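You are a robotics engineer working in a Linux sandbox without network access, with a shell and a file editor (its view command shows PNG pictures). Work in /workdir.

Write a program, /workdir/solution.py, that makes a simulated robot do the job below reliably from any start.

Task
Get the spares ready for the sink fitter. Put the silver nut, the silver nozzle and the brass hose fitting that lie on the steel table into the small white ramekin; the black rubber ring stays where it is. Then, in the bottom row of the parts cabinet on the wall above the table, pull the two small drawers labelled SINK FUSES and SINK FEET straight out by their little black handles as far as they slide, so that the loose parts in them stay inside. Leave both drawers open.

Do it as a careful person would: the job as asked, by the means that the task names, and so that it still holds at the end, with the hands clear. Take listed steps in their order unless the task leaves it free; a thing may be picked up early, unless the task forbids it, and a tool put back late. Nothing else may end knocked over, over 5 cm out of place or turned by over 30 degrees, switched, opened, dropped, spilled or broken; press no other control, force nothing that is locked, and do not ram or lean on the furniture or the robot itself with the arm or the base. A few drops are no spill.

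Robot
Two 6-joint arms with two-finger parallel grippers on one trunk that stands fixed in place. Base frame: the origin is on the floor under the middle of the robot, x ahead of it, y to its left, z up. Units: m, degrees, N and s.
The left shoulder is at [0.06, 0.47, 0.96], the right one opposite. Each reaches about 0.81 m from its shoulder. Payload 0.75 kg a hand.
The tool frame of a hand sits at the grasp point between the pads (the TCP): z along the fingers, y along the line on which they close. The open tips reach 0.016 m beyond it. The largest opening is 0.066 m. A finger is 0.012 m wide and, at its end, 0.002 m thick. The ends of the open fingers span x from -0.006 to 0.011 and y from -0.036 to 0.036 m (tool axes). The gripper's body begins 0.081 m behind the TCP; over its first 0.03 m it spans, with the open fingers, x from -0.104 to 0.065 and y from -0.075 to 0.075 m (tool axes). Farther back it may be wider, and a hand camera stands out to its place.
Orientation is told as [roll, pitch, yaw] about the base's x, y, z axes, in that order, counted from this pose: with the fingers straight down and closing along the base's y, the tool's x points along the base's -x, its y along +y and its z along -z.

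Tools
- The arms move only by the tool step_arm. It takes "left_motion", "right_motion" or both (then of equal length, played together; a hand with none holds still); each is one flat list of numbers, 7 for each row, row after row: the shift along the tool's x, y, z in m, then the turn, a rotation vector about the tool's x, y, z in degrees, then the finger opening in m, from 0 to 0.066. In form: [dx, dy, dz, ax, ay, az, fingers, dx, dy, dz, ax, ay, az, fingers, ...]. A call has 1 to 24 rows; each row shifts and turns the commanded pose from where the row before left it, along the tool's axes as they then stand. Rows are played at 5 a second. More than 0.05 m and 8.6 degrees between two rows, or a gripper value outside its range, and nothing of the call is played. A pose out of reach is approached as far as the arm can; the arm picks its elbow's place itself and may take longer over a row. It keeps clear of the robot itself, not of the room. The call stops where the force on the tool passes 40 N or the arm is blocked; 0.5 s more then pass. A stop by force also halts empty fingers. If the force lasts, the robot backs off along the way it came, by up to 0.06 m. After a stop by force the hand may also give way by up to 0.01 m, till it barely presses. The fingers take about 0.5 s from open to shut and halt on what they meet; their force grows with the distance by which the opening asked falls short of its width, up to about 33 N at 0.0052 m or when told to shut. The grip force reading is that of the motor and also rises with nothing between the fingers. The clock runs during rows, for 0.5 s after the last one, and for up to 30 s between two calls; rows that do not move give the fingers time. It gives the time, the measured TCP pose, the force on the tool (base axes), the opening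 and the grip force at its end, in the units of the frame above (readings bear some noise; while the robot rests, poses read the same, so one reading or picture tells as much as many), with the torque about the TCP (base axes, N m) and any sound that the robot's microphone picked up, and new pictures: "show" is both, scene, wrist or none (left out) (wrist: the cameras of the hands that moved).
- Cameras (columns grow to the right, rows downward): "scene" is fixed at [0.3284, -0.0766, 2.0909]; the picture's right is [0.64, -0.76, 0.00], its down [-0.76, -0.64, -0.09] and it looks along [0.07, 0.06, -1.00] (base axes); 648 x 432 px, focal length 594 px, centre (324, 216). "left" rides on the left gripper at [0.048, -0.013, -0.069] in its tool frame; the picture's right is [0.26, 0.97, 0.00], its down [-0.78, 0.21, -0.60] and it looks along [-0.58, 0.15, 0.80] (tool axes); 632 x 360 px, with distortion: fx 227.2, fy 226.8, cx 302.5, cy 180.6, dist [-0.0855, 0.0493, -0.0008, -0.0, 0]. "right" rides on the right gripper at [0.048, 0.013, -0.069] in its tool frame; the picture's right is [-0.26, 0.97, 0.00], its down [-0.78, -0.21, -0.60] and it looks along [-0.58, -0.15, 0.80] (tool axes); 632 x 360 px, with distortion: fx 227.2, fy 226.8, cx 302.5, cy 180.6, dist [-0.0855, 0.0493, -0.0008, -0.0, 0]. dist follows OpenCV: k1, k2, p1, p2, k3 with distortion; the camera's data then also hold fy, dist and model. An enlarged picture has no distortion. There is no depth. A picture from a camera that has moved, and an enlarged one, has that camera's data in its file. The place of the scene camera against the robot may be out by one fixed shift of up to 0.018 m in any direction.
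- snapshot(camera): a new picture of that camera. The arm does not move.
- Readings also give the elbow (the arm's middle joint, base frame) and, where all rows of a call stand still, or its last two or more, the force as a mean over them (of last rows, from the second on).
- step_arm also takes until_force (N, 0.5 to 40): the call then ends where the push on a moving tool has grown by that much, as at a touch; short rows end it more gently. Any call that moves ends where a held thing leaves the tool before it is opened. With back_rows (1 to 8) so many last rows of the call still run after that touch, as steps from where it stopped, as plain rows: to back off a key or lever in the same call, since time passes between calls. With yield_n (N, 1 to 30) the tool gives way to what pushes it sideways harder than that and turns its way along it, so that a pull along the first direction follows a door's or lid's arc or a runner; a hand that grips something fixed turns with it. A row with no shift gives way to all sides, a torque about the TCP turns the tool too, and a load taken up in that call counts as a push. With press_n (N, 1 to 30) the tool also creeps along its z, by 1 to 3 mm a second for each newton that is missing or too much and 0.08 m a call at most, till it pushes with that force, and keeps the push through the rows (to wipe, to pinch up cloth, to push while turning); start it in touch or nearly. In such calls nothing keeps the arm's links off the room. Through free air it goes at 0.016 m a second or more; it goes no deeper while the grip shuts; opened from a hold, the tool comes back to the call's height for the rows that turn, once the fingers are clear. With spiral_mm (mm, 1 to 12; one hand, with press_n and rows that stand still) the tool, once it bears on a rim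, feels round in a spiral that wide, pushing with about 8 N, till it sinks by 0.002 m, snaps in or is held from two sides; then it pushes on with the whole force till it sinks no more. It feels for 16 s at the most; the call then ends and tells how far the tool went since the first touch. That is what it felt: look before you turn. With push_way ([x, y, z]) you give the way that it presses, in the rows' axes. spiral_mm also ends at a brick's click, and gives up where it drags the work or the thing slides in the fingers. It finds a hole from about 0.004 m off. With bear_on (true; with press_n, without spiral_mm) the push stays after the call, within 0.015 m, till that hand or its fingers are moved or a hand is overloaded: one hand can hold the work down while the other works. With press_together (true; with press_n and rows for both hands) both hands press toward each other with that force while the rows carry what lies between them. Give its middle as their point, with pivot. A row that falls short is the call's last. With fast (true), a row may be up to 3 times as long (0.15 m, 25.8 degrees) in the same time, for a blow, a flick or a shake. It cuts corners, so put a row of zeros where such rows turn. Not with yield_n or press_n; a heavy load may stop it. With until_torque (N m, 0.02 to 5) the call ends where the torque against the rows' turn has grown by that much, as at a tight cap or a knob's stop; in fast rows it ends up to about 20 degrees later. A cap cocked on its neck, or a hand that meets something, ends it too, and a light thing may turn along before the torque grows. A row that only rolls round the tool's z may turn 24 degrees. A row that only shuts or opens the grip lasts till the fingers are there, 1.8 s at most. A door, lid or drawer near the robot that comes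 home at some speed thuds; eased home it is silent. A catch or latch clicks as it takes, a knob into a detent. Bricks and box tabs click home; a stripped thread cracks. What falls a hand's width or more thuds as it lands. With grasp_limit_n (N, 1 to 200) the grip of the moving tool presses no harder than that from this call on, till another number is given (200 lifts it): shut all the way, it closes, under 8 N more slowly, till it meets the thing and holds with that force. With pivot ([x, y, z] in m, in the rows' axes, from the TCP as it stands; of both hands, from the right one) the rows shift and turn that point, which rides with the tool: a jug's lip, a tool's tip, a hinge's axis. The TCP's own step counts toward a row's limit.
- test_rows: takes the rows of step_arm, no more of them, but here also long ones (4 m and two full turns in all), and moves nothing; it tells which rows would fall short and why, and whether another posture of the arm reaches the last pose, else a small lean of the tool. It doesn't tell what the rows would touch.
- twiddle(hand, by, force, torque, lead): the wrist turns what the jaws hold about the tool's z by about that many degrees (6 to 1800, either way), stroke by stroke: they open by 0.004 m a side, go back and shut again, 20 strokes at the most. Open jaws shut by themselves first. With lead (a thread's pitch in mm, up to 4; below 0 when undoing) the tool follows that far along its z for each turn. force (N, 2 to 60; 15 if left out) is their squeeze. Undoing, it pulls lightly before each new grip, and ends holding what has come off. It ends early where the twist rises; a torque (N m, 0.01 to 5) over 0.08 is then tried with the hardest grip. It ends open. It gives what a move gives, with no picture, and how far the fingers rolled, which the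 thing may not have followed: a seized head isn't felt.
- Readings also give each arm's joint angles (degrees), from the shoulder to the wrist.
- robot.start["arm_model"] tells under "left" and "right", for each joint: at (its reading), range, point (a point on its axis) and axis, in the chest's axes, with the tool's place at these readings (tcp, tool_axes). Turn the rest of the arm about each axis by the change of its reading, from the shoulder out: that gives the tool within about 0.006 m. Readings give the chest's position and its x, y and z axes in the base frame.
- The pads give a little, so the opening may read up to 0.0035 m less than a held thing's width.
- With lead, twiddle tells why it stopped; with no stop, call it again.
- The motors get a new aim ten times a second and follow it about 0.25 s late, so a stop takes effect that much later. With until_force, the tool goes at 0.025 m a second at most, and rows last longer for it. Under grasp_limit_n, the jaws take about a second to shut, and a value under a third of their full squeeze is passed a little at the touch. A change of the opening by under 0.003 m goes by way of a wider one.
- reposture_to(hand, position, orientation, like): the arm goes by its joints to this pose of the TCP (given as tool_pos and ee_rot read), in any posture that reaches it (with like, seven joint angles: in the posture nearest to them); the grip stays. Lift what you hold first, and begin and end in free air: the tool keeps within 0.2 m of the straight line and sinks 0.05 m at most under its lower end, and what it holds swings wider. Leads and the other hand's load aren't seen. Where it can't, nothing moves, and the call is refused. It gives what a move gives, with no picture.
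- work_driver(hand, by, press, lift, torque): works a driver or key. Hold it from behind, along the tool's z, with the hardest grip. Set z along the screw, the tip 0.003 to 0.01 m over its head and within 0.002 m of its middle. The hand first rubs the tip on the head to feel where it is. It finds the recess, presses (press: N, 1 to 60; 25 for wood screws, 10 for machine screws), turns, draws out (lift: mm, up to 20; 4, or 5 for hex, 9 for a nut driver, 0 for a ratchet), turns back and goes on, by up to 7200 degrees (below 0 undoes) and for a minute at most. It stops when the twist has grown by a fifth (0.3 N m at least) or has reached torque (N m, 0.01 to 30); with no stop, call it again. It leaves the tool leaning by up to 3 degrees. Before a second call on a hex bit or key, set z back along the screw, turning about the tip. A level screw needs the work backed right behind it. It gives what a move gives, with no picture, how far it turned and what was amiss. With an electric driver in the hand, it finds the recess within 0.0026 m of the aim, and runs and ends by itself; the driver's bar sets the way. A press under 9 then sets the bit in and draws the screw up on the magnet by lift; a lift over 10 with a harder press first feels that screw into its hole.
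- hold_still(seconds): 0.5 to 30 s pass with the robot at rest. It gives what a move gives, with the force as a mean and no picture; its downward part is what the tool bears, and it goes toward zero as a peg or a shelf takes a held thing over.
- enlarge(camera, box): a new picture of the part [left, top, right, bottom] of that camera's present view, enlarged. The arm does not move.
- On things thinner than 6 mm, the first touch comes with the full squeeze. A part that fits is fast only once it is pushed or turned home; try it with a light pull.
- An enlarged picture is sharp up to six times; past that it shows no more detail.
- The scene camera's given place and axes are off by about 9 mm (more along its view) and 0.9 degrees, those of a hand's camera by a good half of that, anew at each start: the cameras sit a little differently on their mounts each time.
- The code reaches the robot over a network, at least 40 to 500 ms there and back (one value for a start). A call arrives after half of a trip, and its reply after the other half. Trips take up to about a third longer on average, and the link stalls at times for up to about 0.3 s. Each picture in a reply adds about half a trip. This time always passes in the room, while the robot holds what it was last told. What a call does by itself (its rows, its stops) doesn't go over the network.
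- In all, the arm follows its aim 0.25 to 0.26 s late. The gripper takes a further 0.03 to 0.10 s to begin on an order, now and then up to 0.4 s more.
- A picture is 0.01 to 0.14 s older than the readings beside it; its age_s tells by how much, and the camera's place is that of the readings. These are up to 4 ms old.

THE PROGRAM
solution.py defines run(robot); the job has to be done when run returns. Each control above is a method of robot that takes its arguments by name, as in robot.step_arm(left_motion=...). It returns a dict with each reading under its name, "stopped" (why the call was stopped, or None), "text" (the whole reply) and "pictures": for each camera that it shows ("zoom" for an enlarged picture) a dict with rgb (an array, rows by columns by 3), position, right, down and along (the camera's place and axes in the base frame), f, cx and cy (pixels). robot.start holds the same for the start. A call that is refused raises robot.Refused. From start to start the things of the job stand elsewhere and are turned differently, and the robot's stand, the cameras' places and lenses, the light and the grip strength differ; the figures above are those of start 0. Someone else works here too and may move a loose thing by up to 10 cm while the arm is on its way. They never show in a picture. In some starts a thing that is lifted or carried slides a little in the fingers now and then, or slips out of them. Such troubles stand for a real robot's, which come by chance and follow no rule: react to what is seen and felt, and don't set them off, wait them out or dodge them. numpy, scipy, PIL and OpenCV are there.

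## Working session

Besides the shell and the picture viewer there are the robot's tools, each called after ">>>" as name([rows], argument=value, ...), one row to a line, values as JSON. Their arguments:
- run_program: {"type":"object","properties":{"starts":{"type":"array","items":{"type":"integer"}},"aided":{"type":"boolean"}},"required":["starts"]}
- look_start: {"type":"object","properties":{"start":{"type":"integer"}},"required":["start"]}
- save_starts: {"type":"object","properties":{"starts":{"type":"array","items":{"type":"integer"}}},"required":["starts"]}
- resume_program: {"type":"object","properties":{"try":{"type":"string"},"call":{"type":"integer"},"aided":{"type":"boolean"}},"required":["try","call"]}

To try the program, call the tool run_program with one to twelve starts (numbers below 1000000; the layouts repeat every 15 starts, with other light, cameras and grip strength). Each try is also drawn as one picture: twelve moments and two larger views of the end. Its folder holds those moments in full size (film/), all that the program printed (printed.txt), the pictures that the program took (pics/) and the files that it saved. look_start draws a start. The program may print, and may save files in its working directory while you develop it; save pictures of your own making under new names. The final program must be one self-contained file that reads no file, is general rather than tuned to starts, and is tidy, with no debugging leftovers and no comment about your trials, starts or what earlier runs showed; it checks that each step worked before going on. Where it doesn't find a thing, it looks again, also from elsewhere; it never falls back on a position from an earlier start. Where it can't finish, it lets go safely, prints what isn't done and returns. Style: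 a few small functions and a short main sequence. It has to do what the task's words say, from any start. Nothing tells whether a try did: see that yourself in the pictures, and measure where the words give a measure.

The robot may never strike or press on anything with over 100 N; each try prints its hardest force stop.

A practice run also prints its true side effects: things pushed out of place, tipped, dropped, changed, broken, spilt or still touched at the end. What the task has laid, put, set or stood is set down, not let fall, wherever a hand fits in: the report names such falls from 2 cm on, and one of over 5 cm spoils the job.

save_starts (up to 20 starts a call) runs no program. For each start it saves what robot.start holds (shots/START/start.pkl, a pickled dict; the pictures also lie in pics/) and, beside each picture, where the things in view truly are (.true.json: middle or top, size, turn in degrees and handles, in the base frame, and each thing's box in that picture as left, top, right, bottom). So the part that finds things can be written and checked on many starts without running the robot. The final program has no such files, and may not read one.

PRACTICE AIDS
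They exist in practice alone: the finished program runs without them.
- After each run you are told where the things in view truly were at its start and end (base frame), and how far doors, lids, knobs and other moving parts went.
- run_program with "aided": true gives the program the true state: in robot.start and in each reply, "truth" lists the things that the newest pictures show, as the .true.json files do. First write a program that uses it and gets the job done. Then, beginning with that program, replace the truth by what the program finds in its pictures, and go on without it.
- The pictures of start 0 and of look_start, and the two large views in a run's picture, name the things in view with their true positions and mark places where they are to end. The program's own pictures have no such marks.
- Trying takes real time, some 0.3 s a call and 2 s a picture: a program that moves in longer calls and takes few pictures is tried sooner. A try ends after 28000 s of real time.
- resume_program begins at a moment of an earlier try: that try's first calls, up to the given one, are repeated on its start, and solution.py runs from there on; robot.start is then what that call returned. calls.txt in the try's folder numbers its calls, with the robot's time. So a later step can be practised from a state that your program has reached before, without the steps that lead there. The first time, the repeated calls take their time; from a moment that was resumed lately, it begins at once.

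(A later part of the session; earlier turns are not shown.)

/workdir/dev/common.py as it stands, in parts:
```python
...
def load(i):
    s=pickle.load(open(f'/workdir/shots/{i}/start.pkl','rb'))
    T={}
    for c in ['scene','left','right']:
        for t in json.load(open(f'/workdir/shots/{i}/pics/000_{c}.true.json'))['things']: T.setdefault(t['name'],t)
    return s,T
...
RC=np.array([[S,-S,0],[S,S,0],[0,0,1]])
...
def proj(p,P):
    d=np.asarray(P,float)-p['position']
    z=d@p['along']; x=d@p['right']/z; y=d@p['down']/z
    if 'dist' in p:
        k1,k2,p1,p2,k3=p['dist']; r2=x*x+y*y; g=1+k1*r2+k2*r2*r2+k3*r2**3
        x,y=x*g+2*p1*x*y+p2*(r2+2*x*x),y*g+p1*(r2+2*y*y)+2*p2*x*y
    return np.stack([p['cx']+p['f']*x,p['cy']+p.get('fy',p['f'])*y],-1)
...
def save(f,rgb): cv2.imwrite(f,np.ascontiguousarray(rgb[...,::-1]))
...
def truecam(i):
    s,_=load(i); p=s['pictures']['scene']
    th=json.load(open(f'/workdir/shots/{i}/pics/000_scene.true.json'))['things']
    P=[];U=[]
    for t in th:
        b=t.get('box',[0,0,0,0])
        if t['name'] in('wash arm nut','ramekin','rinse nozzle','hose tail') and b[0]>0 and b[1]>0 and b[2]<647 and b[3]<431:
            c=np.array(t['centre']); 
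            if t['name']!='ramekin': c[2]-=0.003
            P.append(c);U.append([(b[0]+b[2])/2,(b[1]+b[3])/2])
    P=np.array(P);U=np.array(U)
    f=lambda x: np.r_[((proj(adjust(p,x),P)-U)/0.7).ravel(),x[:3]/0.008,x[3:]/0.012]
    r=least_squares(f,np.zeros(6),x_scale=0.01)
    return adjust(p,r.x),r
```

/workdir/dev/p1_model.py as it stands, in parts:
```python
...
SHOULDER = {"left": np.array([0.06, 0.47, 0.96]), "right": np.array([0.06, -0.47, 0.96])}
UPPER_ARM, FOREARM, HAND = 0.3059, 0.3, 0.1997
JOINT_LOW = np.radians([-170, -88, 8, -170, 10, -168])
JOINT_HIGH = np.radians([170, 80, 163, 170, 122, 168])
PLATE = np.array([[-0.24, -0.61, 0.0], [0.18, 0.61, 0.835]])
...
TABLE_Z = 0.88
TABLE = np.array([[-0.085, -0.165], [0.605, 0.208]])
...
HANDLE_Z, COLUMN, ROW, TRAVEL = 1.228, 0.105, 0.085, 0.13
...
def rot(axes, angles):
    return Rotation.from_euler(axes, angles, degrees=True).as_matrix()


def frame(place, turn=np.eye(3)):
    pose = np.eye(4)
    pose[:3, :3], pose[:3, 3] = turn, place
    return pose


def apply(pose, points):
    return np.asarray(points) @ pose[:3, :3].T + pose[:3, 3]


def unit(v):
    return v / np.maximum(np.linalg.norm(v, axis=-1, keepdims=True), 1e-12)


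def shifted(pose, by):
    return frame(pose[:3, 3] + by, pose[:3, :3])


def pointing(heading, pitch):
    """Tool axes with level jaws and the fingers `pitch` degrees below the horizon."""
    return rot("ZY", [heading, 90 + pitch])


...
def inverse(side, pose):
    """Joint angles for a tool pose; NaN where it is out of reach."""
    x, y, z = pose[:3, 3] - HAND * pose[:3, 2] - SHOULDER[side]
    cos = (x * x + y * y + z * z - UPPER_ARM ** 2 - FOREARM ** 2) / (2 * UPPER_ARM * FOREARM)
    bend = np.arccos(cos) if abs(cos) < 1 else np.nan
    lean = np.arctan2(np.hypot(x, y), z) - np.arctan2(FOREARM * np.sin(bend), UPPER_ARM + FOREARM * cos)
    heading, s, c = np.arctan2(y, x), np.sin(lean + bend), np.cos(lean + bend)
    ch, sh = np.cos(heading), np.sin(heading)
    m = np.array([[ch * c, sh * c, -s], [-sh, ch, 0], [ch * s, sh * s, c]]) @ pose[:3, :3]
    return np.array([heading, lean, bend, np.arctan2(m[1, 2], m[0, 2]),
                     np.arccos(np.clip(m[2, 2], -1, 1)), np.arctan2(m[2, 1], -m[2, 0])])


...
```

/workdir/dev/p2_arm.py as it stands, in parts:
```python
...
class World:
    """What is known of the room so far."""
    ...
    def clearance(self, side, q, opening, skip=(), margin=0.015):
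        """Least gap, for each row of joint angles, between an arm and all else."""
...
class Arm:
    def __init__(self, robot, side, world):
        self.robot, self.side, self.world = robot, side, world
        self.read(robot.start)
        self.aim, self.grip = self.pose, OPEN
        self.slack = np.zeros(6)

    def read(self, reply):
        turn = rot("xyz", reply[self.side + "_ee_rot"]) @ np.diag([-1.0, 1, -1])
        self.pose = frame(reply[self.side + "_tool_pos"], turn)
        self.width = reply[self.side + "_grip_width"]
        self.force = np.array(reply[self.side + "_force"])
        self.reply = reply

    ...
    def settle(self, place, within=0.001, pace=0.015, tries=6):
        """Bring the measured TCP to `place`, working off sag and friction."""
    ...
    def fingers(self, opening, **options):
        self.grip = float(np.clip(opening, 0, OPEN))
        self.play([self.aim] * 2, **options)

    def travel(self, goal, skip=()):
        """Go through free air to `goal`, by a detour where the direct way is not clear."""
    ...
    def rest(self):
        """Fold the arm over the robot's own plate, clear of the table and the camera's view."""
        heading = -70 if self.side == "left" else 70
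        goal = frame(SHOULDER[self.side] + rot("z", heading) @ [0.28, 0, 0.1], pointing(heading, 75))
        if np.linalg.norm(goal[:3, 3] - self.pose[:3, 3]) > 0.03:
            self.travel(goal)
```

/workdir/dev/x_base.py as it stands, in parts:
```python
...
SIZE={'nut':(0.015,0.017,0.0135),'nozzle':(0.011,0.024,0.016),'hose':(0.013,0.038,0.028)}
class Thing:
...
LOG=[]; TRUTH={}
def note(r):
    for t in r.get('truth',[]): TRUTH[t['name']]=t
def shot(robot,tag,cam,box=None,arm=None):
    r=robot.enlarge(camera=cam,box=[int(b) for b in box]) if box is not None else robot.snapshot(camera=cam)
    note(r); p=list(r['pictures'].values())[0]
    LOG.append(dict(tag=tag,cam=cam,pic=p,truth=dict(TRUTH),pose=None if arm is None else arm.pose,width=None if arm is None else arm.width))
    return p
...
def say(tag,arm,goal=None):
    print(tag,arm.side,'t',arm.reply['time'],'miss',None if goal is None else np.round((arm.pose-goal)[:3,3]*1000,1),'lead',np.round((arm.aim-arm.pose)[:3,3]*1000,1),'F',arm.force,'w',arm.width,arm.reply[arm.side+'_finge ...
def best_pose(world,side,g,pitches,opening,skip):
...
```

View /tmp/m.png

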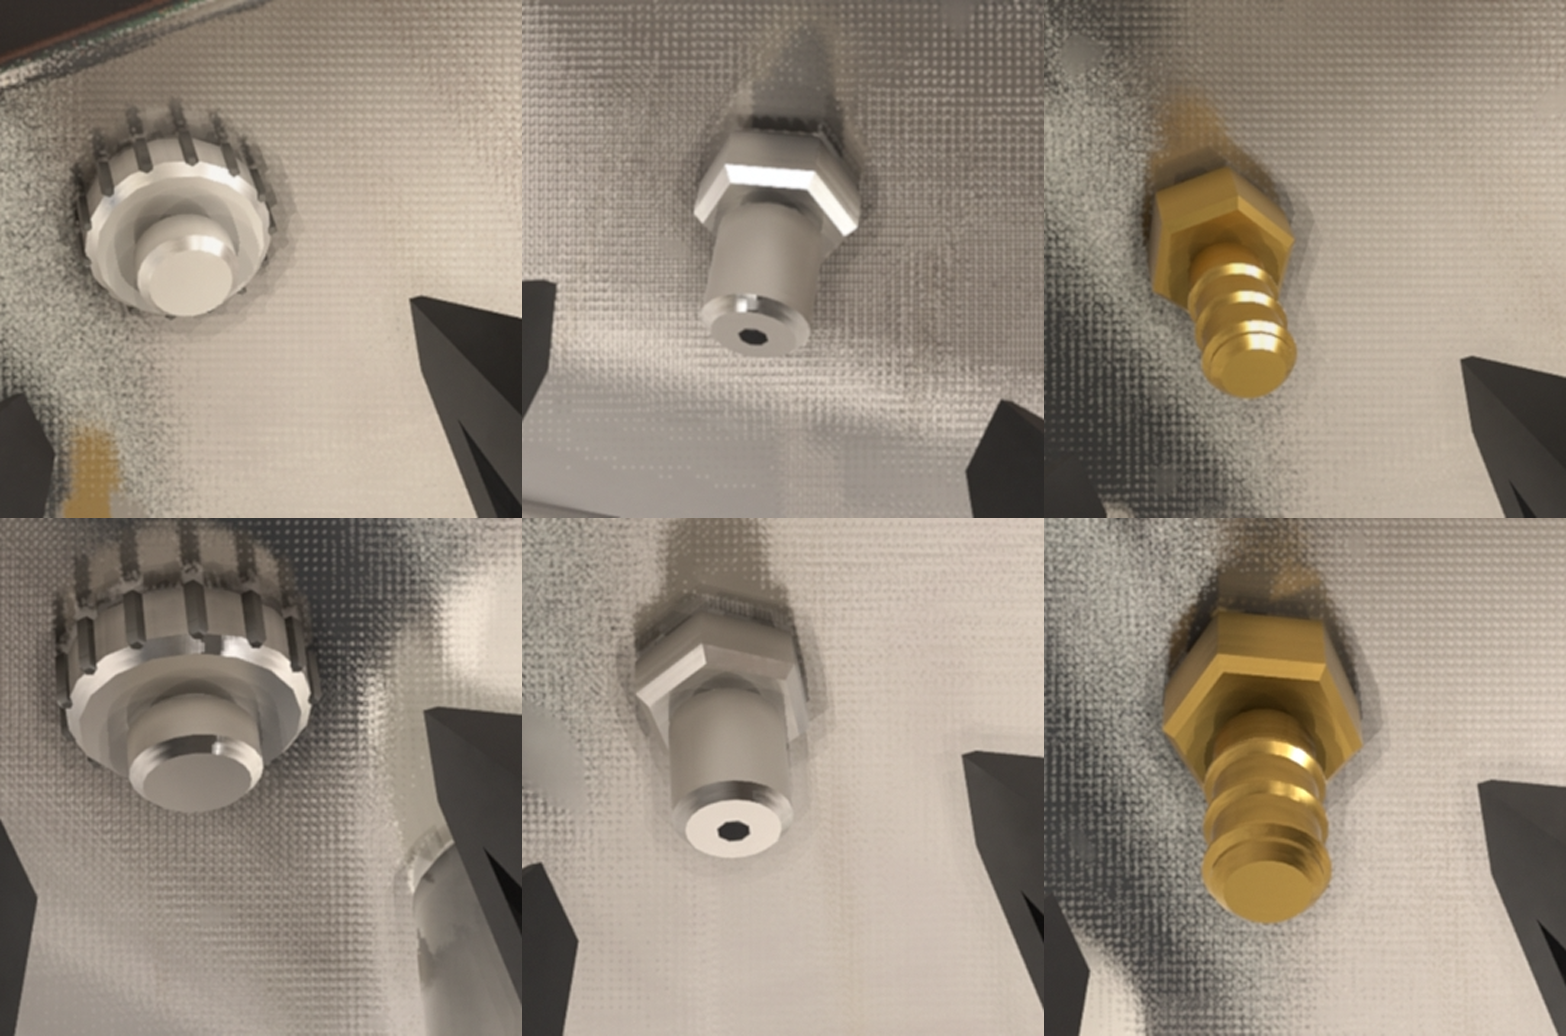

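```bash
cd /workdir/dev; cat > p3_sight.py <<'E'


# ---------------------------------------------------------------- seeing

class View:
    """A picture free of distortion, its camera's pose and the run of its edges."""

    def __init__(self, picture, correction=np.eye(4)):
        self.rgb, self.f = picture["rgb"], picture["f"]
        self.centre = np.array([picture["cx"], picture["cy"]]) - 0.5
        axes = np.transpose([picture[k] for k in ("right", "down", "along")])
        self.pose = correction @ frame(picture["position"], axes)
        self.eye, self.fields = self.pose[:3, 3], {}

    def project(self, points):
        local = (points - self.eye) @ self.pose[:3, :3]
        return self.centre + self.f * local[..., :2] / np.maximum(local[..., 2:], 1e-3)

    def shows(self, points, margin=0):
        pixels = self.project(points)
        return np.all((pixels >= margin) & (pixels < np.array(self.rgb.shape[1::-1]) - margin), -1)

    def edges(self, grain, blur):
        """Per pixel, twice the direction across its edge, as a vector as long as the edge is clear."""
        key = round(2 * max(grain, 1)) / 2, round(blur)
        if key not in self.fields and key[1]:
            self.fields[key] = cv2.GaussianBlur(self.edges(grain, 0), (0, 0), key[1])
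        elif key not in self.fields:
            image = cv2.GaussianBlur(np.log(self.rgb.astype(np.float32) + 20), (0, 0), key[0])
            dy, dx = np.gradient(image * key[0], axis=(0, 1))
            double = ((dx + 1j * dy) ** 2).mean(-1)
            size = np.sqrt(abs(double)) + 1e-9
            usual = cv2.GaussianBlur(size, (0, 0), 2.5 * key[0]) + 0.004
            double *= np.tanh((size / usual) ** 2 / 2) / size ** 2
            self.fields[key] = np.stack([double.real, double.imag], -1).astype(np.float32)
        return self.fields[key]

    def agreement(self, outline, pose, moves, grain, blur=0.0):
        """How well the outline lies on edges, for each move (shift, small turn) of its pose."""
        points, tangents = apply(pose, outline[0]), outline[1] @ pose[:3, :3].T
        run = self.project(points + 1e-4 * tangents) - self.project(points)
        across = -(run @ [1, 1j]) ** 2 / (np.linalg.norm(run, axis=1) + 1e-12) ** 2
        weights = np.stack([across.real, across.imag], -1).astype(np.float32).ravel() / len(points)
        scale = self.f / np.linalg.norm(pose[:3, 3] - self.eye)
        edges = self.edges(grain * scale, blur * scale)
        effect = np.concatenate([np.eye(3)[:, None] + 0 * points, np.cross(np.eye(3)[:, None], points - pose[:3, 3])])
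        effect = np.concatenate([(points - self.eye)[None], effect]) @ self.pose[:3, :3]
        effect = effect.transpose(2, 0, 1).astype(np.float32)
        scores = []
        for some in np.array_split(np.c_[np.ones(len(moves)), moves].astype(np.float32), len(moves) // 2000 + 1):
            x, y, depth = some @ effect
            zoom = np.float32(self.f) / np.maximum(depth, 1e-3)
            found = cv2.remap(edges, x * zoom + float(self.centre[0]), y * zoom + float(self.centre[1]), cv2.INTER_LINEAR)
            scores.append(found.reshape(len(some), -1) @ weights)
        return np.concatenate(scores)


def moved(pose, move):
    return frame(pose[:3, 3] + move[:3], Rotation.from_rotvec(move[3:]).as_matrix() @ pose[:3, :3])


def fit(view, shape, pose, spread, grain, blur, tries=2000, rounds=14):
    """The pose within `spread` (rows of shift and turn) where a shape lies best on the edges, and its score."""
    random = np.random.default_rng(0)
    outline = shape(apply(np.linalg.inv(pose), view.eye))
    shares = random.uniform(-1, 1, (tries, len(spread)))
    for width in np.linspace(blur, 0, rounds):
        best = shares[np.argsort(-view.agreement(outline, pose, shares @ spread, grain, width))[:40]]
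        a, b, c = best[random.integers(40, size=(3, 500))]
        shares = np.r_[best, np.clip(a + random.uniform(0, 1, (500, 1)) * (b - c)
                                     + 0.02 * width / blur * random.normal(size=a.shape), -1, 1)]
    pose = moved(pose, best[0] @ spread)
    return view.agreement(shape(apply(np.linalg.inv(pose), view.eye)), pose, np.zeros((1, 6)), grain)[0], pose


def strokes(lines, step):
    """Points and tangents along polylines."""
    points, tangents = [], []
    for line in map(np.array, lines):
        way = np.r_[0, np.cumsum(np.linalg.norm(np.diff(line, axis=0), axis=1))]
        at = np.arange(way[-1] % step / 2, way[-1], step)
        points.append(np.stack([np.interp(at, way, axis) for axis in line.T], 1))
        tangents.append(unit(np.diff(line, axis=0))[np.searchsorted(way, at, "right") - 1])
    return np.concatenate(points), np.concatenate(tangents)


class Turned:
    """A solid of revolution, given by (radius, height) rings; the first `hexagons` rings have six sides."""

    def __init__(self, rings, hexagons=0):
        self.rings, self.hexagons = np.array(rings) / 1000, hexagons
        self.radius, self.height = self.rings.max(0)

    def __call__(self, eye):
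        """The edges that can be seen from `eye`."""
        lines, bearing = [], np.arctan2(eye[1], eye[0])
        ring = lambda k, angles: np.stack([self.rings[k, 0] * np.cos(angles), self.rings[k, 0] * np.sin(angles),
                                           self.rings[k, 1] + 0 * angles], -1)
        for k, (radius, height) in enumerate(self.rings):
            corners = np.linspace(0, 2 * np.pi, 7 if k < self.hexagons else 37)
            lines.append(ring(k, corners))
            if k and height - self.rings[k - 1, 1] > 0.003:
                graze = np.arccos(min(radius / (np.hypot(*eye[:2]) + 1e-9), 1))
                sides = corners[1:] if k < self.hexagons else bearing + np.array([-graze, graze])
                lines += list(np.stack([ring(k - 1, sides), ring(k, sides)], 1))
        points, tangents = strokes(lines, self.height / 14)
        x, y, z = (points + unit(eye - points) * np.linspace(0.001, 3 * self.radius, 40)[:, None, None]).T
        flat = np.cos(np.arctan2(y, x) % (np.pi / 3) - np.pi / 6) / np.cos(np.pi / 6)
        out = np.hypot(x, y) * np.where(z < np.r_[0, self.rings[:, 1]][self.hexagons], flat, 1)
        seen = np.all(out > np.interp(z, self.rings[:, 1], self.rings[:, 0], 0, 0) - 0.0003, 1)
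        return points[seen], tangents[seen]


SHAPES = {
    "nut": Turned([(14, 0), (14, 9), (12.5, 10.5), (7, 10.5), (7, 15.8), (5.8, 17)]),
    "nozzle": Turned([(11, 0), (11, 7), (9.5, 8.5), (6.8, 8.5), (6.8, 22.8), (5.5, 24), (1.8, 24)], 3),
    "hose fitting": Turned([(13, 0), (13, 9), (11.5, 10.5), (5.5, 10.5), (6.5, 20), (6.5, 28), (6.5, 35), (4.8, 38)], 3),
    "ramekin": Turned([(39, 0), (43, 40), (43, 42), (39, 42)]),
}
E
cat > vis.py <<'E'
import sys,pickle,time,re
exec(open('/workdir/dev/p1_model.py').read()); exec(open('/workdir/dev/p3_sight.py').read())
from common import load,origin,RC,save
NAMES={'nut':'wash arm nut','nozzle':'rinse nozzle','hose fitting':'hose tail','ramekin':'ramekin'}
def log(r): return pickle.load(open(f'/workdir/runs/{r}/log.pkl','rb'))
def draw(view,shape,pose,im=None,k=1,col=(255,0,0)):
    if im is None: im=cv2.resize(view.rgb,None,fx=k,fy=k,interpolation=cv2.INTER_CUBIC)
    P=apply(pose,shape(apply(np.linalg.inv(pose),view.eye))[0])
    for u in (view.project(P)+.5)*k-.5:
        if np.all(abs(u)<5000): cv2.circle(im,(int(u[0]*16),int(u[1]*16)),12,col,-1,cv2.LINE_AA,4)
    return im
def crop(view,shape,pose,size=260,rad=0.028,text='',over=True):
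    c=apply(pose,[0,0,getattr(shape,'height',0)/2]); u=view.project(c); r=rad*view.f/((c-view.eye)@view.pose[:3,2]); k=size/2/r
    im=cv2.warpAffine(view.rgb,np.array([[k,0,size/2-k*u[0]],[0,k,size/2-k*u[1]]]),(size,size),flags=cv2.INTER_CUBIC)
    if over:
        P=apply(pose,shape(apply(np.linalg.inv(pose),view.eye))[0])
        for v in (view.project(P)-u)*k+size/2: cv2.circle(im,(int(v[0]*16),int(v[1]*16)),10,(255,0,0),-1,cv2.LINE_AA,4)
    cv2.putText(im,text,(2,12),0,0.42,(255,255,0),1); return im
def sheet(ims,cols,f='/tmp/m.png'):
    H=max(i.shape[0] for i in ims);W=max(i.shape[1] for i in ims)
    o=np.zeros(((len(ims)+cols-1)//cols*H,cols*W,3),np.uint8)
    for k,im in enumerate(ims): o[k//cols*H:k//cols*H+im.shape[0],k%cols*W:k%cols*W+im.shape[1]]=im
    save(f,o)
E
cat > /tmp/a.py <<'E'
import sys; sys.path.insert(0,'/workdir/dev')
from vis import *
ims=[]
for r in ('006_start20','004_start8'):
  L=log(r)
  for e in L:
    m=re.match(r'(hoverz?|near|at)_(nut|nozzle|hose)',e['tag'])
    if not m or 'dist' in e['pic']: continue
    name=m.group(2).replace('hose','hose fitting'); sh=SHAPES[name]; v=View(e['pic']); t=time.time()
    p=np.r_[e['truth'][NAMES[name]]['centre'][:2],TABLE_Z]
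    res=[fit(v,sh,frame(p,rot('z',y)),np.eye(6)[:3]*0.03,0.0003,0.001,20000) for y in (range(0,60,10) if sh.hexagons else [0])]
    s,pose=max(res,key=lambda r:r[0])
    print(r,e['tag'],e['cam'],round(s,2),np.round((pose[:3,3]-p)*1000,1),round(time.time()-t,1),len(sh(v.eye-p)[0]))
    ims.append(crop(v,sh,pose,text=e['tag']+' %.2f'%s,size=310))
sheet(ims,5)
E
python /tmp/a.py
```

```text
006_start20 hover_nut right 0.39 [  8.9 -16.2   3. ] 0.1 288
006_start20 near_nut right 0.32 [ 11.5  -6.3 -10.8] 0.1 288
006_start20 hover_nozzle left 0.49 [-8.4  4.6  2. ] 0.2 178
006_start20 near_nozzle left 0.45 [-8.4  3.5  0.8] 0.2 169
006_start20 hover_hose right 0.22 [ -2.7 -21.7  14.6] 0.2 145
006_start20 near_hose right 0.21 [ 8.3 -7.2 -9. ] 0.2 141
004_start8 hover_nut right 0.45 [-6.8 -8.1  1. ] 0.1 280
004_start8 hoverz_nut right 0.47 [-7.7 -8.7  2.1] 0.1 280
004_start8 near_nut right 0.41 [-5.4 -9.6 -2.1] 0.1 248
004_start8 at_nut right 0.25 [ 3.1 -5.9 -7. ] 0.1 240
004_start8 hover_nozzle right 0.42 [-0.9 -6.  -4.9] 0.2 180
004_start8 hoverz_nozzle right 0.45 [-0.6 -5.9 -5.3] 0.3 180
004_start8 near_nozzle right 0.39 [ 0.8 -6.9 -4.9] 0.3 174
004_start8 at_nozzle right 0.41 [ 1.1 -7.1 -4.8] 0.3 168
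004_start8 hover_hose right 0.4 [-7.  -8.9  3.9] 0.2 145
004_start8 hoverz_hose right 0.4 [-8.  -9.6  6.1] 0.2 145
004_start8 near_hose right 0.36 [ -6.7 -10.    3.5] 0.2 142
004_start8 at_hose right 0.34 [ 1.8 -5.1 -6.3] 0.2 141
```

View /tmp/m.png

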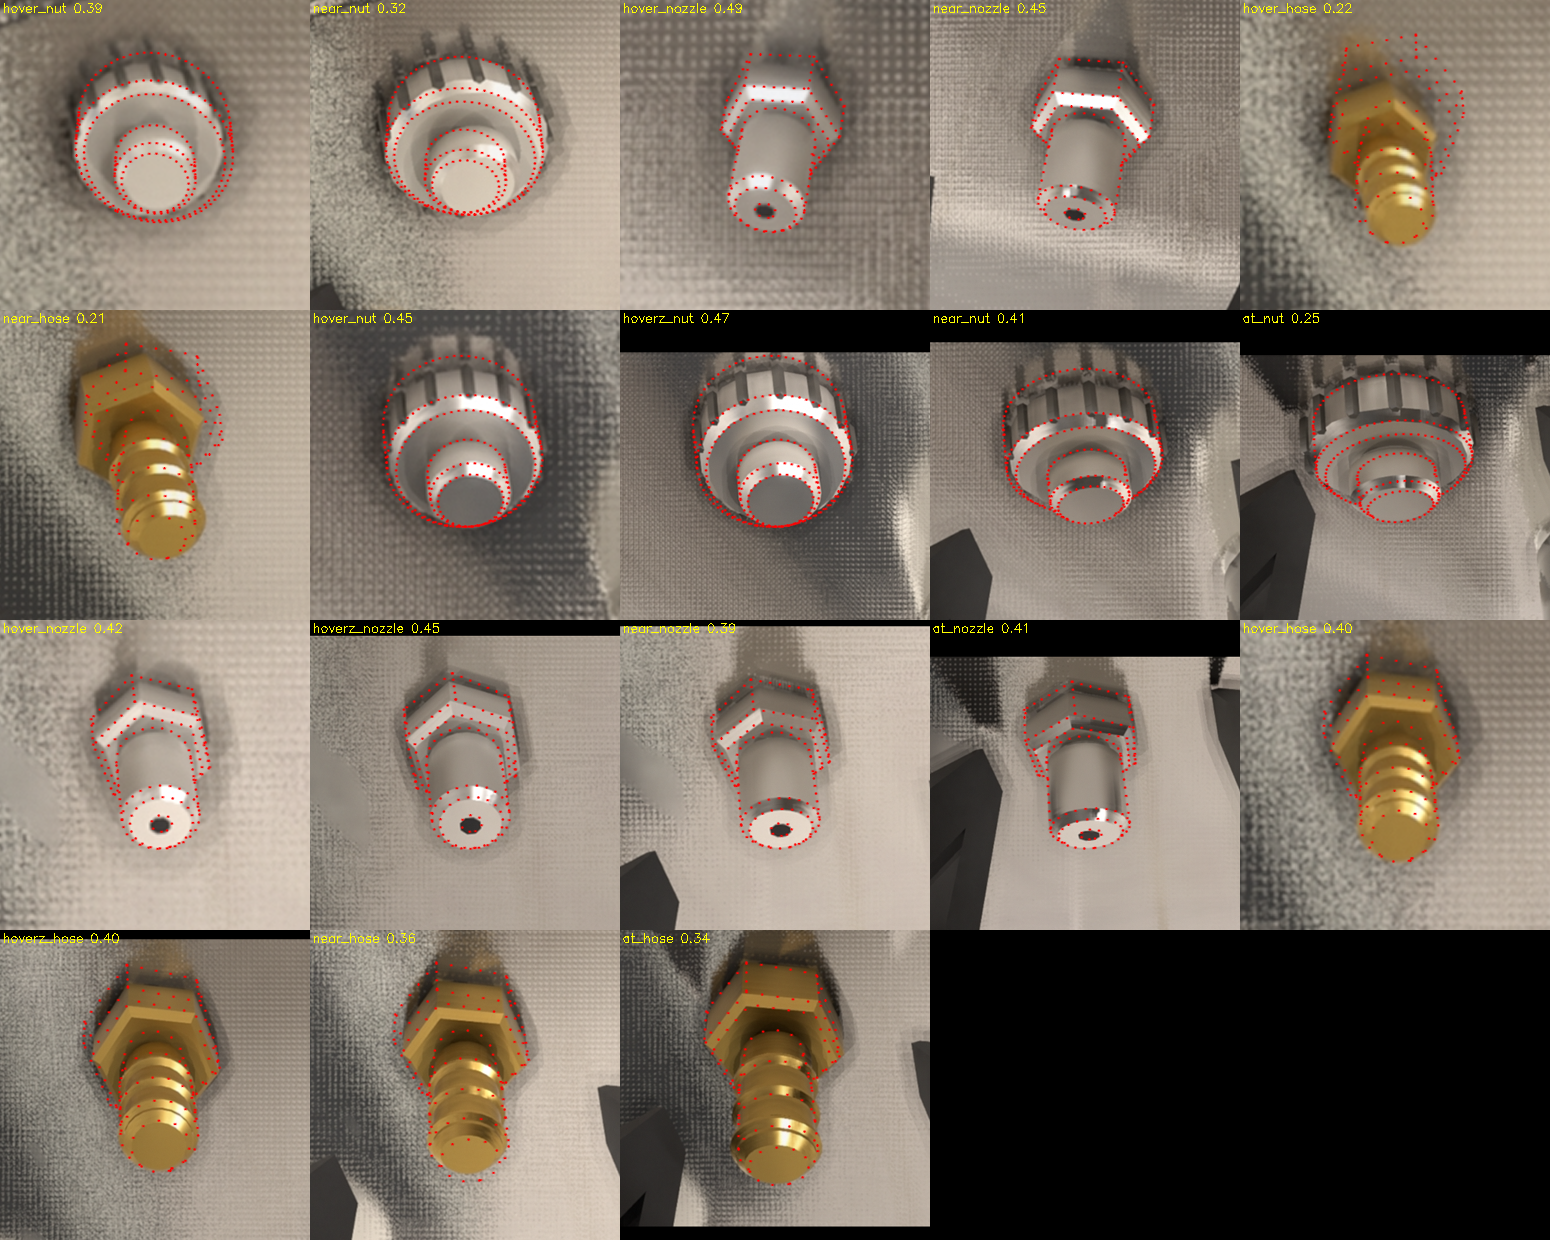

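```bash
cd /workdir/dev; python - <<'E'
s=open('p1_model.py').read()
s=s.replace('''JOINT_LOW = np.radians([-170, -88, 8, -170, 10, -168])
JOINT_HIGH = np.radians([170, 80, 163, 170, 122, 168])''','''JOINT_LOW = np.radians([-170, -88, 8, -85, -100, -168])
JOINT_HIGH = np.radians([170, 80, 163, 85, 122, 168])''')
s=s.replace('''    return np.array([heading, lean, bend, np.arctan2(m[1, 2], m[0, 2]),
                     np.arccos(np.clip(m[2, 2], -1, 1)), np.arctan2(m[2, 1], -m[2, 0])])''','''    way = np.copysign(1, m[0, 2])
    return np.array([heading, lean, bend, np.arctan2(way * m[1, 2], way * m[0, 2]),
                     way * np.arccos(np.clip(m[2, 2], -1, 1)), np.arctan2(way * m[2, 1], -way * m[2, 0])])''')
open('p1_model.py','w').write(s)
s=open('p2_arm.py').read()
s=s.replace('''        self.slack = np.zeros(6)

''','''        self.slack = np.zeros(6)
        self.lens = View(robot.start["pictures"][side], np.linalg.inv(self.pose))

''',1)
s+='''
    def cock_wrist(self):
        """From rest, bend the wrist up through straight, so that the hand can work overhead."""
        heading = -70 if self.side == "left" else 70
        self.travel(frame(SHOULDER[self.side] + rot("z", heading) @ [0.42, 0, 0.39], pointing(heading, -30)))

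    def look(self, point, radius):
        """The hand camera's view of a ball round `point`."""
        point = apply(np.linalg.inv(self.pose), point)
        size = np.array(self.lens.rgb.shape[1::-1])
        half = size / 2 * np.clip(2 * radius * self.lens.f / np.linalg.norm(point - self.lens.eye) / size[1], 0.25, 1)
        middle = np.clip(self.lens.project(point), half, size - half)
        reply = self.robot.enlarge(camera=self.side, box=[int(v) for v in (*middle - half, *middle + half)])
        return reply["pictures"]["zoom"]
'''
open('p2_arm.py','w').write(s)
s=open('p3_sight.py').read()
s+='''

def table_picture(robot, room, correction, zoom=4):
    """The scene camera's picture of the table, pieced together from enlargements."""
    whole = robot.start["pictures"]["scene"]
    view, size = View(whole, correction), np.array(whole["rgb"].shape[1::-1])
    spots = apply(room, list(itertools.product(*np.linspace(*TABLE, 30).T, [TABLE_Z, TABLE_Z + 0.04])))
    pixels, tile = view.project(spots[view.shows(spots)]).astype(int), size // zoom
    low = np.maximum(pixels.min(0) - 3, 0)
    corners = np.minimum(low + np.unique((pixels - low) // tile, axis=0) * tile, size - tile)
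    low = corners.min(0)
    rgb = np.zeros((*(corners.max(0) + tile - low)[::-1] * zoom, 3), np.uint8)
    for corner in corners:
        piece = robot.enlarge(camera="scene", box=[int(v) for v in (*corner, *corner + tile)])["pictures"]["zoom"]
        x, y = (corner - low) * zoom
        rgb[y:y + size[1], x:x + size[0]] = piece["rgb"]
    return {**piece, "rgb": rgb, "cx": piece["cx"] + x, "cy": piece["cy"] + y}
'''
open('p3_sight.py','w').write(s)
E
cat > x_data.py <<'E'
def keep(tag,pic,arm=None):
    LOG.append(dict(tag=tag,cam=arm.side if arm else 'scene',pic=pic,truth=dict(TRUTH),pose=None if arm is None else arm.pose,width=None if arm is None else arm.width))
def trace(*a): pass
def job(robot):
    note(robot.start)
    h=TRUTH['sink feet drawer']['handles'][0]
    world=World(room=frame([h[0],h[1],0],rot('z',45)))
    arms={s:Arm(robot,s,world) for s in SHOULDER}
    for a in arms.values(): a.rest()
    shot(robot,'scene','scene')
    for k,n in NAMES.items():
        if n in TRUTH: world.things[k]=Thing(k,TRUTH[n]['centre'])
    keep('table',table_picture(robot,world.room,np.eye(4)))
    for name in world.things:
        th=world.things[name]; hg=0.03 if name=='bowl' else SIZE[name][2]
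        side=min(SHOULDER,key=lambda s:np.linalg.norm(th.p-SHOULDER[s])-(0.1 if s=='left' else 0)); arm=arms[side]
        s,G,pk=best_pose(world,side,th.p+[0,0,hg],range(45,71,5),0.04,[name])
        if G is None: continue
        for a in arms.values():
            if a is not arm: a.rest()
        z=G[:3,2]; H=shifted(G,-0.04*z+[0,0,0.04])
        try:
            arm.grip=0.066; arm.travel(H); arm.settle(H[:3,3],0.004); say('hover '+name,arm,H)
            keep('hover_'+name,arm.look(th.p+[0,0,0.01],0.075 if name=='bowl' else 0.05),arm)
            keep('fingers',arm.look(apply(arm.pose,[0,0,0.01]),0.032),arm)
            arm.grip=0.04; N=shifted(G,-0.025*z+[0,0,0.02]); arm.settle(N[:3,3],0.003); arm.fingers(0.04)
            keep('near_'+name,arm.look(th.p+[0,0,0.015],0.06 if name=='bowl' else 0.035),arm)
            arm.settle(H[:3,3],0.008)
        except Trouble as e: print(e)
    for a in arms.values(): a.rest()
    arm=arms['right']; arm.cock_wrist(); say('cocked',arm); print(arm.reply['right_joint angles'])
    for x in (COLUMN,0):
        R=world.room[:3,:3]@rot('x',-25)@rot('z',35)@np.array([[1,0,0],[0,0,-1],[0,1,0]])
        bar=apply(world.room,[x,0,HANDLE_Z]); n=world.room[:3,1]
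        G=frame(bar-R@[0.002,0,0.006],R)
        for k,H in enumerate([shifted(G,-0.05*R[:,2]+0.05*n),shifted(G,-0.03*R[:,2]+0.025*n)]):
            arm.grip=0.04
            if k==0: arm.travel(H)
            arm.settle(H[:3,3],0.003); say('front',arm,H); print(arm.reply['right_joint angles'])
            keep(f'front{k}_{x}',arm.look(bar,0.2),arm)
E
cat p1_model.py p3_sight.py p2_arm.py x_base.py x_data.py > ../solution.py; python - <<'E'
exec(open('/workdir/solution.py').read())
import sys; sys.path.insert(0,'/workdir/dev')
for st in (0,.05,.1):
    room=frame(np.array([.477,-.155,0])+st*np.array([.707,-.707,0]),rot('z',45)); w=World(room=room)
    for x in (COLUMN,0):
        R=room[:3,:3]@rot('x',-25)@rot('z',35)@np.array([[1,0,0],[0,0,-1],[0,1,0]])
        bar=apply(room,[x,0,HANDLE_Z]); n=room[:3,1]; G=frame(bar-R@[0.002,0,0.006],R)
        q=np.array([inverse('right',shifted(G,k*n)) for k in (0,0.03,0.14)]); print(st,x,np.round(np.degrees(q)).tolist(),w.clearance('right',q,0.03).round(3))
print(np.degrees(inverse('right',frame(SHOULDER['right'] + rot("z", 70) @ [0.42, 0, 0.39], pointing(70, -30)))))
E
```

```text
0 0.105 [[54.0, 43.0, 51.0, 65.0, -65.0, 1.0], [57.0, 45.0, 49.0, 66.0, -68.0, -2.0], [69.0, 55.0, 31.0, 70.0, -75.0, -14.0]] [-0.024 -0.007  0.103]
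0 0 [[56.0, 23.0, 84.0, 62.0, -72.0, 11.0], [60.0, 24.0, 82.0, 64.0, -76.0, 8.0], [74.0, 32.0, 70.0, 68.0, -86.0, -1.0]] [-0.024 -0.007  0.103]
0.05 0.105 [[48.0, 42.0, 53.0, 63.0, -60.0, 4.0], [52.0, 43.0, 52.0, 64.0, -63.0, 2.0], [64.0, 49.0, 42.0, 68.0, -72.0, -8.0]] [-0.024 -0.007  0.103]
0.05 0 [[49.0, 21.0, 85.0, 58.0, -67.0, 15.0], [54.0, 22.0, 85.0, 61.0, -70.0, 12.0], [68.0, 28.0, 77.0, 67.0, -82.0, 4.0]] [-0.024 -0.007  0.103]
0.1 0.105 [[43.0, 42.0, 54.0, 61.0, -56.0, 7.0], [46.0, 42.0, 54.0, 62.0, -59.0, 6.0], [58.0, 45.0, 48.0, 67.0, -69.0, -3.0]] [-0.024 -0.007  0.103]
0.1 0 [[42.0, 21.0, 86.0, 54.0, -61.0, 19.0], [46.0, 21.0, 86.0, 57.0, -65.0, 16.0], [62.0, 24.0, 81.0, 64.0, -77.0, 8.0]] [-0.024 -0.007  0.103]
[ 7.00000000e+01 -9.92740897e+00  1.02061167e+02  3.16404432e-14
 -3.21337581e+01 -1.76575484e-14]
```

>>> run_program(starts=[21,30,34], aided=true)

```text
start 21: the program ran to its end; ended at 79 s after 57 calls; force stops 2, the hardest at 40 N; side effects: none; picture: runs/007_start21/film.png
truly, at the start (base frame, m): wash arm nut middle [0.426, -0.12, 0.888], turned -110.0 degrees; ramekin middle [0.636, 0.015, 0.901], turned -51.0 degrees; rinse nozzle middle [0.519, 0.001, 0.892], turned -94.0 degrees; hose tail middle [0.495, -0.048, 0.899], turned 81.0 degrees; sink fuses drawer middle [0.689, -0.219, 1.223], slid to -0.0 (shut 0.0, open 0.13); sink feet drawer middle [0.615, -0.293, 1.223], slid to -0.0 (shut 0.0, open 0.13); can crusher ram middle [0.419, -0.518, 1.201], slid to 0.0 (shut 0.0, open 0.112); measuring jug middle [0.479, 0.62, 0.945], turned 45.0 degrees; glass feet drawer middle [0.615, -0.293, 1.308], slid to 0.0 (shut 0.0, open 0.13); sponge middle [0.601, 0.559, 0.896]; pot feet drawer middle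 [0.615, -0.293, 1.393], slid to -0.0 (shut 0.0, open 0.13)
truly, at the end (base frame, m): wash arm nut middle [0.426, -0.12, 0.888], turned -110.0 degrees; ramekin middle [0.636, 0.015, 0.901], turned -51.0 degrees; rinse nozzle middle [0.519, 0.001, 0.892], turned -94.0 degrees; hose tail middle [0.495, -0.048, 0.899], turned 81.0 degrees; sink fuses drawer middle [0.689, -0.219, 1.223], slid to -0.0 (shut 0.0, open 0.13); sink feet drawer middle [0.615, -0.293, 1.223], slid to -0.0 (shut 0.0, open 0.13); glass feet drawer middle [0.615, -0.293, 1.308], slid to 0.0 (shut 0.0, open 0.13); glass fuses drawer middle [0.689, -0.219, 1.308], slid to -0.0 (shut 0.0, open 0.13); pot feet drawer middle [0.615, -0.293, 1.393], slid to -0.0 (shut 0.0, open 0.13); pot fuses drawer middle [0.689, -0.219, 1.393], slid to -0.0 (shut 0.0, open 0.13); sink tails drawer middle [0.763, -0.144, 1.223], slid to 0.0 (shut 0.0, open 0.13); glass tails drawer middle [0.763, -0.144, 1.308], slid to 0.0 (shut 0.0, open 0.13); dish feet drawer middle [0.615, -0.293, 1.478], slid to 0.0 (shut 0.0, open 0.13); can crusher ram middle [0.419, -0.518, 1.201], slid to 0.0 (shut 0.0, open 0.112); dish fuses drawer middle [0.689, -0.219, 1.478], slid to 0.0 (shut 0.0, open 0.13); pot tails drawer middle [0.763, -0.144, 1.393], slid to 0.0 (shut 0.0, open 0.13)
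truly, parts that move: sink fuses drawer slides from 0 (shut) to 130 (open) mm: -0 at the start, -0 to -0 on the way, -0 at the end; sink feet drawer slides from 0 (shut) to 130 (open) mm: -0 at the start, -0 to -0 on the way, -0 at the end; can crusher ram slides from 0 (shut) to 112 (open) mm: 0 at the start, 0 to 0 on the way, 0 at the end; glass feet drawer slides from 0 (shut) to 130 (open) mm: 0 at the start, 0 to 0 on the way, 0 at the end; pot feet drawer slides from 0 (shut) to 130 (open) mm: -0 at the start, -0 to -0 on the way, -0 at the end; sink tails drawer slides from 0 (shut) to 130 (open) mm: 0 at the start, 0 to 0 on the way, 0 at the end; glass fuses drawer slides from 0 (shut) to 130 (open) mm: -0 at the start, -0 to -0 on the way, -0 at the end; sink seals drawer slides from 0 (shut) to 130 (open) mm: 0 at the start, 0 to 0 on the way, 0 at the end
hover nut right t 15.2 miss [ 0.5 -0.7 -3.6] lead [1.5 3.6 1.6] F [-11.1 -11.3  -4.3] w 0.0662 0.0 None
hover nozzle left t 32.6 miss [0.5 0.5 0.2] lead [-0.6 -3.   4.3] F [-23.5  26.2  -9.4] w 0.0661 0.1 None
the left arm was stopped: stopped in row 3 (left hand): the force on the tool passed its limit at 40 N (the readings are from after the stop); the commanded pose is now the measured one
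hover bowl left t 46.5 miss [0.7 1.8 0.9] lead [ 0.5 -4.8 -4. ] F [-27.1  21.9  -7.7] w 0.066 0.0 None
cocked right t 62.3 miss None lead [ 2.3 -3.4  6.1] F [-3.1 -8.7 -2.3] w 0.0402 0.2 None
[70.5, -21.1, 0.0, 113.6, 0.3, -31.3, -1.1]
front right t 70.4 miss [ 1.2 -0.1 -1.7] lead [-6.5 -9.2 20.3] F [11.8 17.5 -0.3] w 0.0402 0.1 None
[52.8, 26.0, 0.0, 76.3, 61.8, -67.0, 7.6]
front right t 72.4 miss [-2.5  1.1 -0.5] lead [ 1.5 -1.9  5.6] F [-13.9 -14.1  -3.5] w 0.0402 0.1 None
[48.3, 26.8, 0.0, 73.6, 60.4, -61.9, 8.3]
front right t 76.5 miss [-1.1 -0.8 -1. ] lead [-4.4 -8.3 12.3] F [ 8.  14.1 -1.7] w 0.0402 0.0 None
[55.2, 6.5, 0.0, 105.1, 60.2, -73.3, 14.0]
front right t 78.5 miss [-0.5 -2.2  1.8] lead [ 1.7 -0.3  2.5] F [-10.8 -10.1  -2.9] w 0.0402 0.1 None
[48.8, 6.8, 0.0, 102.6, 57.7, -66.7, 15.4]

start 30: the program ran to its end; ended at 112 s after 76 calls; force stops 0; side effects: none; picture: runs/007_start30/film.png
truly, at the start (base frame, m): wash arm nut middle [0.391, -0.103, 0.888], turned 12.0 degrees; ramekin middle [0.607, 0.069, 0.901], turned 56.0 degrees; rinse nozzle middle [0.543, 0.163, 0.892], turned 50.0 degrees; hose tail middle [0.52, -0.115, 0.899], turned 121.0 degrees; sink fuses drawer middle [0.618, -0.148, 1.223], slid to -0.0 (shut 0.0, open 0.13); sink feet drawer middle [0.544, -0.222, 1.223], slid to -0.0 (shut 0.0, open 0.13); measuring jug middle [0.408, 0.691, 0.945], turned 45.0 degrees; sponge middle [0.53, 0.629, 0.896]; can crusher ram middle [0.349, -0.448, 1.201], slid to 0.0 (shut 0.0, open 0.112)
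truly, at the end (base frame, m): wash arm nut middle [0.391, -0.103, 0.888], turned 12.0 degrees; ramekin middle [0.607, 0.069, 0.901], turned 56.0 degrees; rinse nozzle middle [0.543, 0.163, 0.892], turned 50.0 degrees; hose tail middle [0.52, -0.115, 0.899], turned 121.0 degrees; sink fuses drawer middle [0.618, -0.148, 1.223], slid to -0.0 (shut 0.0, open 0.13); sink feet drawer middle [0.544, -0.222, 1.223], slid to -0.0 (shut 0.0, open 0.13); glass feet drawer middle [0.544, -0.222, 1.308], slid to 0.0 (shut 0.0, open 0.13); glass fuses drawer middle [0.618, -0.148, 1.308], slid to -0.0 (shut 0.0, open 0.13); pot feet drawer middle [0.544, -0.222, 1.393], slid to -0.0 (shut 0.0, open 0.13); pot fuses drawer middle [0.618, -0.148, 1.393], slid to -0.0 (shut 0.0, open 0.13); sink tails drawer middle [0.692, -0.074, 1.223], slid to 0.0 (shut 0.0, open 0.13); glass tails drawer middle [0.692, -0.074, 1.308], slid to 0.0 (shut 0.0, open 0.13); dish feet drawer middle [0.544, -0.222, 1.478], slid to 0.0 (shut 0.0, open 0.13); pot tails drawer middle [0.692, -0.074, 1.393], slid to 0.0 (shut 0.0, open 0.13); dish fuses drawer middle [0.618, -0.148, 1.478], slid to 0.0 (shut 0.0, open 0.13); can crusher ram middle [0.349, -0.448, 1.201], slid to 0.0 (shut 0.0, open 0.112)
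truly, parts that move: sink fuses drawer slides from 0 (shut) to 130 (open) mm: -0 at the start, -0 to -0 on the way, -0 at the end; sink feet drawer slides from 0 (shut) to 130 (open) mm: -0 at the start, -0 to -0 on the way, -0 at the end; can crusher ram slides from 0 (shut) to 112 (open) mm: 0 at the start, 0 to 0 on the way, 0 at the end; glass feet drawer slides from 0 (shut) to 130 (open) mm: 0 at the start, 0 to 0 on the way, 0 at the end; sink tails drawer slides from 0 (shut) to 130 (open) mm: 0 at the start, 0 to 0 on the way, 0 at the end; glass fuses drawer slides from 0 (shut) to 130 (open) mm: -0 at the start, -0 to -0 on the way, -0 at the end; sink seals drawer slides from 0 (shut) to 130 (open) mm: 0 at the start, 0 to 0 on the way, 0 at the end; glass seals drawer slides from 0 (shut) to 130 (open) mm: 0 at the start, 0 to 0 on the way, 0 at the end
hover nut right t 13.8 miss [ 0.1  0.5 -2.4] lead [4.2 1.2 2.3] F [-10.8 -11.9  -4.3] w 0.066 0.1 None
hover nozzle left t 27.4 miss [-0.1 -0.4 -1.9] lead [-1.7  1.1 24.5] F [ 13.2 -10.1  -1.4] w 0.066 0.1 None
hover hose right t 43.7 miss [ 0.1  0.1 -2.4] lead [ 1.5 -1.1 24.1] F [ 0.2 -0.5 -8.5] w 0.0661 0.1 None
hover bowl left t 60.9 miss [ 1.1 -0.4 -0.2] lead [-0.2 -0.1  4.4] F [-27.   18.4  -7.6] w 0.0658 0.1 None
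cocked right t 74.2 miss None lead [ -2.5 -18.9 115.4] F [ -2.8 -11.4  -6.6] w 0.04 0.2 None
[70.8, -22.6, 0.0, 114.5, -14.9, 2.6, 14.6]
front right t 91.6 miss [0.3 2.5 5.7] lead [-13.2 -47.1 184.6] F [ 5.3 13.3 -1. ] w 0.04 0.0 None
[63.5, 21.6, 0.0, 74.9, 75.7, -60.4, -35.7]
front right t 97.1 miss [-0.9 -0.5  0.6] lead [ -7.7 -31.9 166.8] F [4.4 8.6 4.9] w 0.04 0.1 None
[57.9, 20.7, 0.0, 77.2, 70.6, -55.1, -32.3]
front right t 108.8 miss [ 0.4 -1.9  2.8] lead [ -0.4  -9.3 120.7] F [ -6.5 -11.8  -5.2] w 0.04 0.0 None
[69.6, 5.1, 0.0, 98.5, 76.7, -72.4, -32.0]
front right t 111.6 miss [-0.1 -0.2 -0.8] lead [ -5.5 -24.3 119.2] F [ 7.4 15.8  2.4] w 0.04 0.0 None
[62.9, 4.0, 0.0, 100.5, 71.8, -65.8, -28.5]

start 34: the program ran to its end; ended at 103 s after 68 calls; force stops 0; side effects: none; picture: runs/007_start34/film.png
truly, at the start (base frame, m): wash arm nut middle [0.433, -0.065, 0.888], turned -118.0 degrees; ramekin middle [0.562, 0.056, 0.901], turned 39.0 degrees; rinse nozzle middle [0.527, -0.047, 0.892], turned -101.0 degrees; hose tail middle [0.658, -0.051, 0.899], turned -172.0 degrees; sink fuses drawer middle [0.653, -0.183, 1.223], slid to -0.0 (shut 0.0, open 0.13); sink feet drawer middle [0.579, -0.257, 1.223], slid to -0.0 (shut 0.0, open 0.13); glass feet drawer middle [0.579, -0.257, 1.308], slid to 0.0 (shut 0.0, open 0.13); measuring jug middle [0.443, 0.655, 0.945], turned 45.0 degrees; glass fuses drawer middle [0.653, -0.183, 1.308], slid to -0.0 (shut 0.0, open 0.13); pot feet drawer middle [0.579, -0.257, 1.393], slid to -0.0 (shut 0.0, open 0.13); sponge middle [0.566, 0.594, 0.896]; sink tails drawer middle [0.728, -0.109, 1.223], slid to 0.0 (shut 0.0, open 0.13); pot fuses drawer middle [0.653, -0.183, 1.393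], slid to -0.0 (shut 0.0, open 0.13); glass tails drawer middle [0.728, -0.109, 1.308], slid to 0.0 (shut 0.0, open 0.13)
truly, at the end (base frame, m): wash arm nut middle [0.433, -0.065, 0.888], turned -118.0 degrees; ramekin middle [0.562, 0.056, 0.901], turned 39.0 degrees; rinse nozzle middle [0.527, -0.047, 0.892], turned -101.0 degrees; hose tail middle [0.658, -0.051, 0.899], turned -172.0 degrees; sink fuses drawer middle [0.653, -0.183, 1.223], slid to -0.0 (shut 0.0, open 0.13); sink feet drawer middle [0.579, -0.257, 1.223], slid to -0.0 (shut 0.0, open 0.13); glass feet drawer middle [0.579, -0.257, 1.308], slid to 0.0 (shut 0.0, open 0.13); glass fuses drawer middle [0.653, -0.183, 1.308], slid to -0.0 (shut 0.0, open 0.13); pot feet drawer middle [0.579, -0.257, 1.393], slid to -0.0 (shut 0.0, open 0.13); pot fuses drawer middle [0.653, -0.183, 1.393], slid to -0.0 (shut 0.0, open 0.13); sink tails drawer middle [0.728, -0.109, 1.223], slid to 0.0 (shut 0.0, open 0.13); levelling foot middle [0.549, -0.244, 1.485], turned -158.0 degrees; glass tails drawer middle [0.728, -0.109, 1.308], slid to 0.0 (shut 0.0, open 0.13); dish feet drawer middle [0.579, -0.257, 1.478], slid to 0.0 (shut 0.0, open 0.13); dish fuses drawer middle [0.653, -0.183, 1.478], slid to 0.0 (shut 0.0, open 0.13); pot tails drawer middle [0.728, -0.109, 1.393], slid to 0.0 (shut 0.0, open 0.13)
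truly, parts that move: sink fuses drawer slides from 0 (shut) to 130 (open) mm: -0 at the start, -0 to -0 on the way, -0 at the end; sink feet drawer slides from 0 (shut) to 130 (open) mm: -0 at the start, -0 to -0 on the way, -0 at the end; glass feet drawer slides from 0 (shut) to 130 (open) mm: 0 at the start, 0 to 0 on the way, 0 at the end; glass fuses drawer slides from 0 (shut) to 130 (open) mm: -0 at the start, -0 to -0 on the way, -0 at the end; pot feet drawer slides from 0 (shut) to 130 (open) mm: -0 at the start, -0 to -0 on the way, -0 at the end; sink tails drawer slides from 0 (shut) to 130 (open) mm: 0 at the start, 0 to 0 on the way, 0 at the end; pot fuses drawer slides from 0 (shut) to 130 (open) mm: -0 at the start, -0 to -0 on the way, -0 at the end; glass tails drawer slides from 0 (shut) to 130 (open) mm: 0 at the start, 0 to 0 on the way, 0 at the end
hover nut right t 15.8 miss [ 0.4 -0.3 -3.6] lead [ 0.6  2.3 -1.4] F [-14.3 -14.8  -5.9] w 0.066 0.0 None
hover nozzle left t 32.7 miss [-0.9 -0.2 -1.2] lead [1.1 0.4 4.6] F [-21.1  27.2  -6.9] w 0.0659 0.1 None
hover bowl left t 42.3 miss [-0.2  0.7  1.8] lead [1.5 0.1 4.3] F [-27.8  21.8  -9.8] w 0.0659 0.0 None
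cocked right t 60.1 miss None lead [ -0.9 -18.1 112.1] F [-3.  -7.8 -4.2] w 0.04 0.0 None
[70.8, -22.9, 0.0, 114.8, -10.3, 1.7, 9.6]
front right t 76.3 miss [-0.1 -1.1  0.9] lead [ -9.1 -32.3 163.8] F [13.  17.1  2.6] w 0.04 0.0 None
[56.9, 17.7, 0.0, 81.9, 71.0, -54.1, -28.3]
front right t 83.4 miss [ 0.1  4.2 19.7] lead [ -9.3 -38.  155. ] F [ -7.  -10.6  -6.4] w 0.04 0.0 None
[51.7, 18.9, 0.0, 76.5, 69.2, -47.9, -29.6]
front right t 96.0 miss [-1.9 -1.7 -0.5] lead [  4.5   1.2 105.2] F [ -6.  -12.   -4.3] w 0.04 0.0 None
[62.6, 1.3, 0.0, 103.5, 74.5, -65.5, -29.1]
front right t 102.4 miss [-1.  -1.3 -1.6] lead [ 4.3 -1.  99.4] F [ -7.7 -12.7  -4.9] w 0.04 0.1 None
[55.4, 1.2, 0.0, 103.2, 70.1, -58.5, -27.3]
```

```bash
cd /workdir; ls runs
```

```text
002_start2
003_start8
004_start8
005_start4
005_start9
006_start20
007_start21
007_start30
007_start34
```

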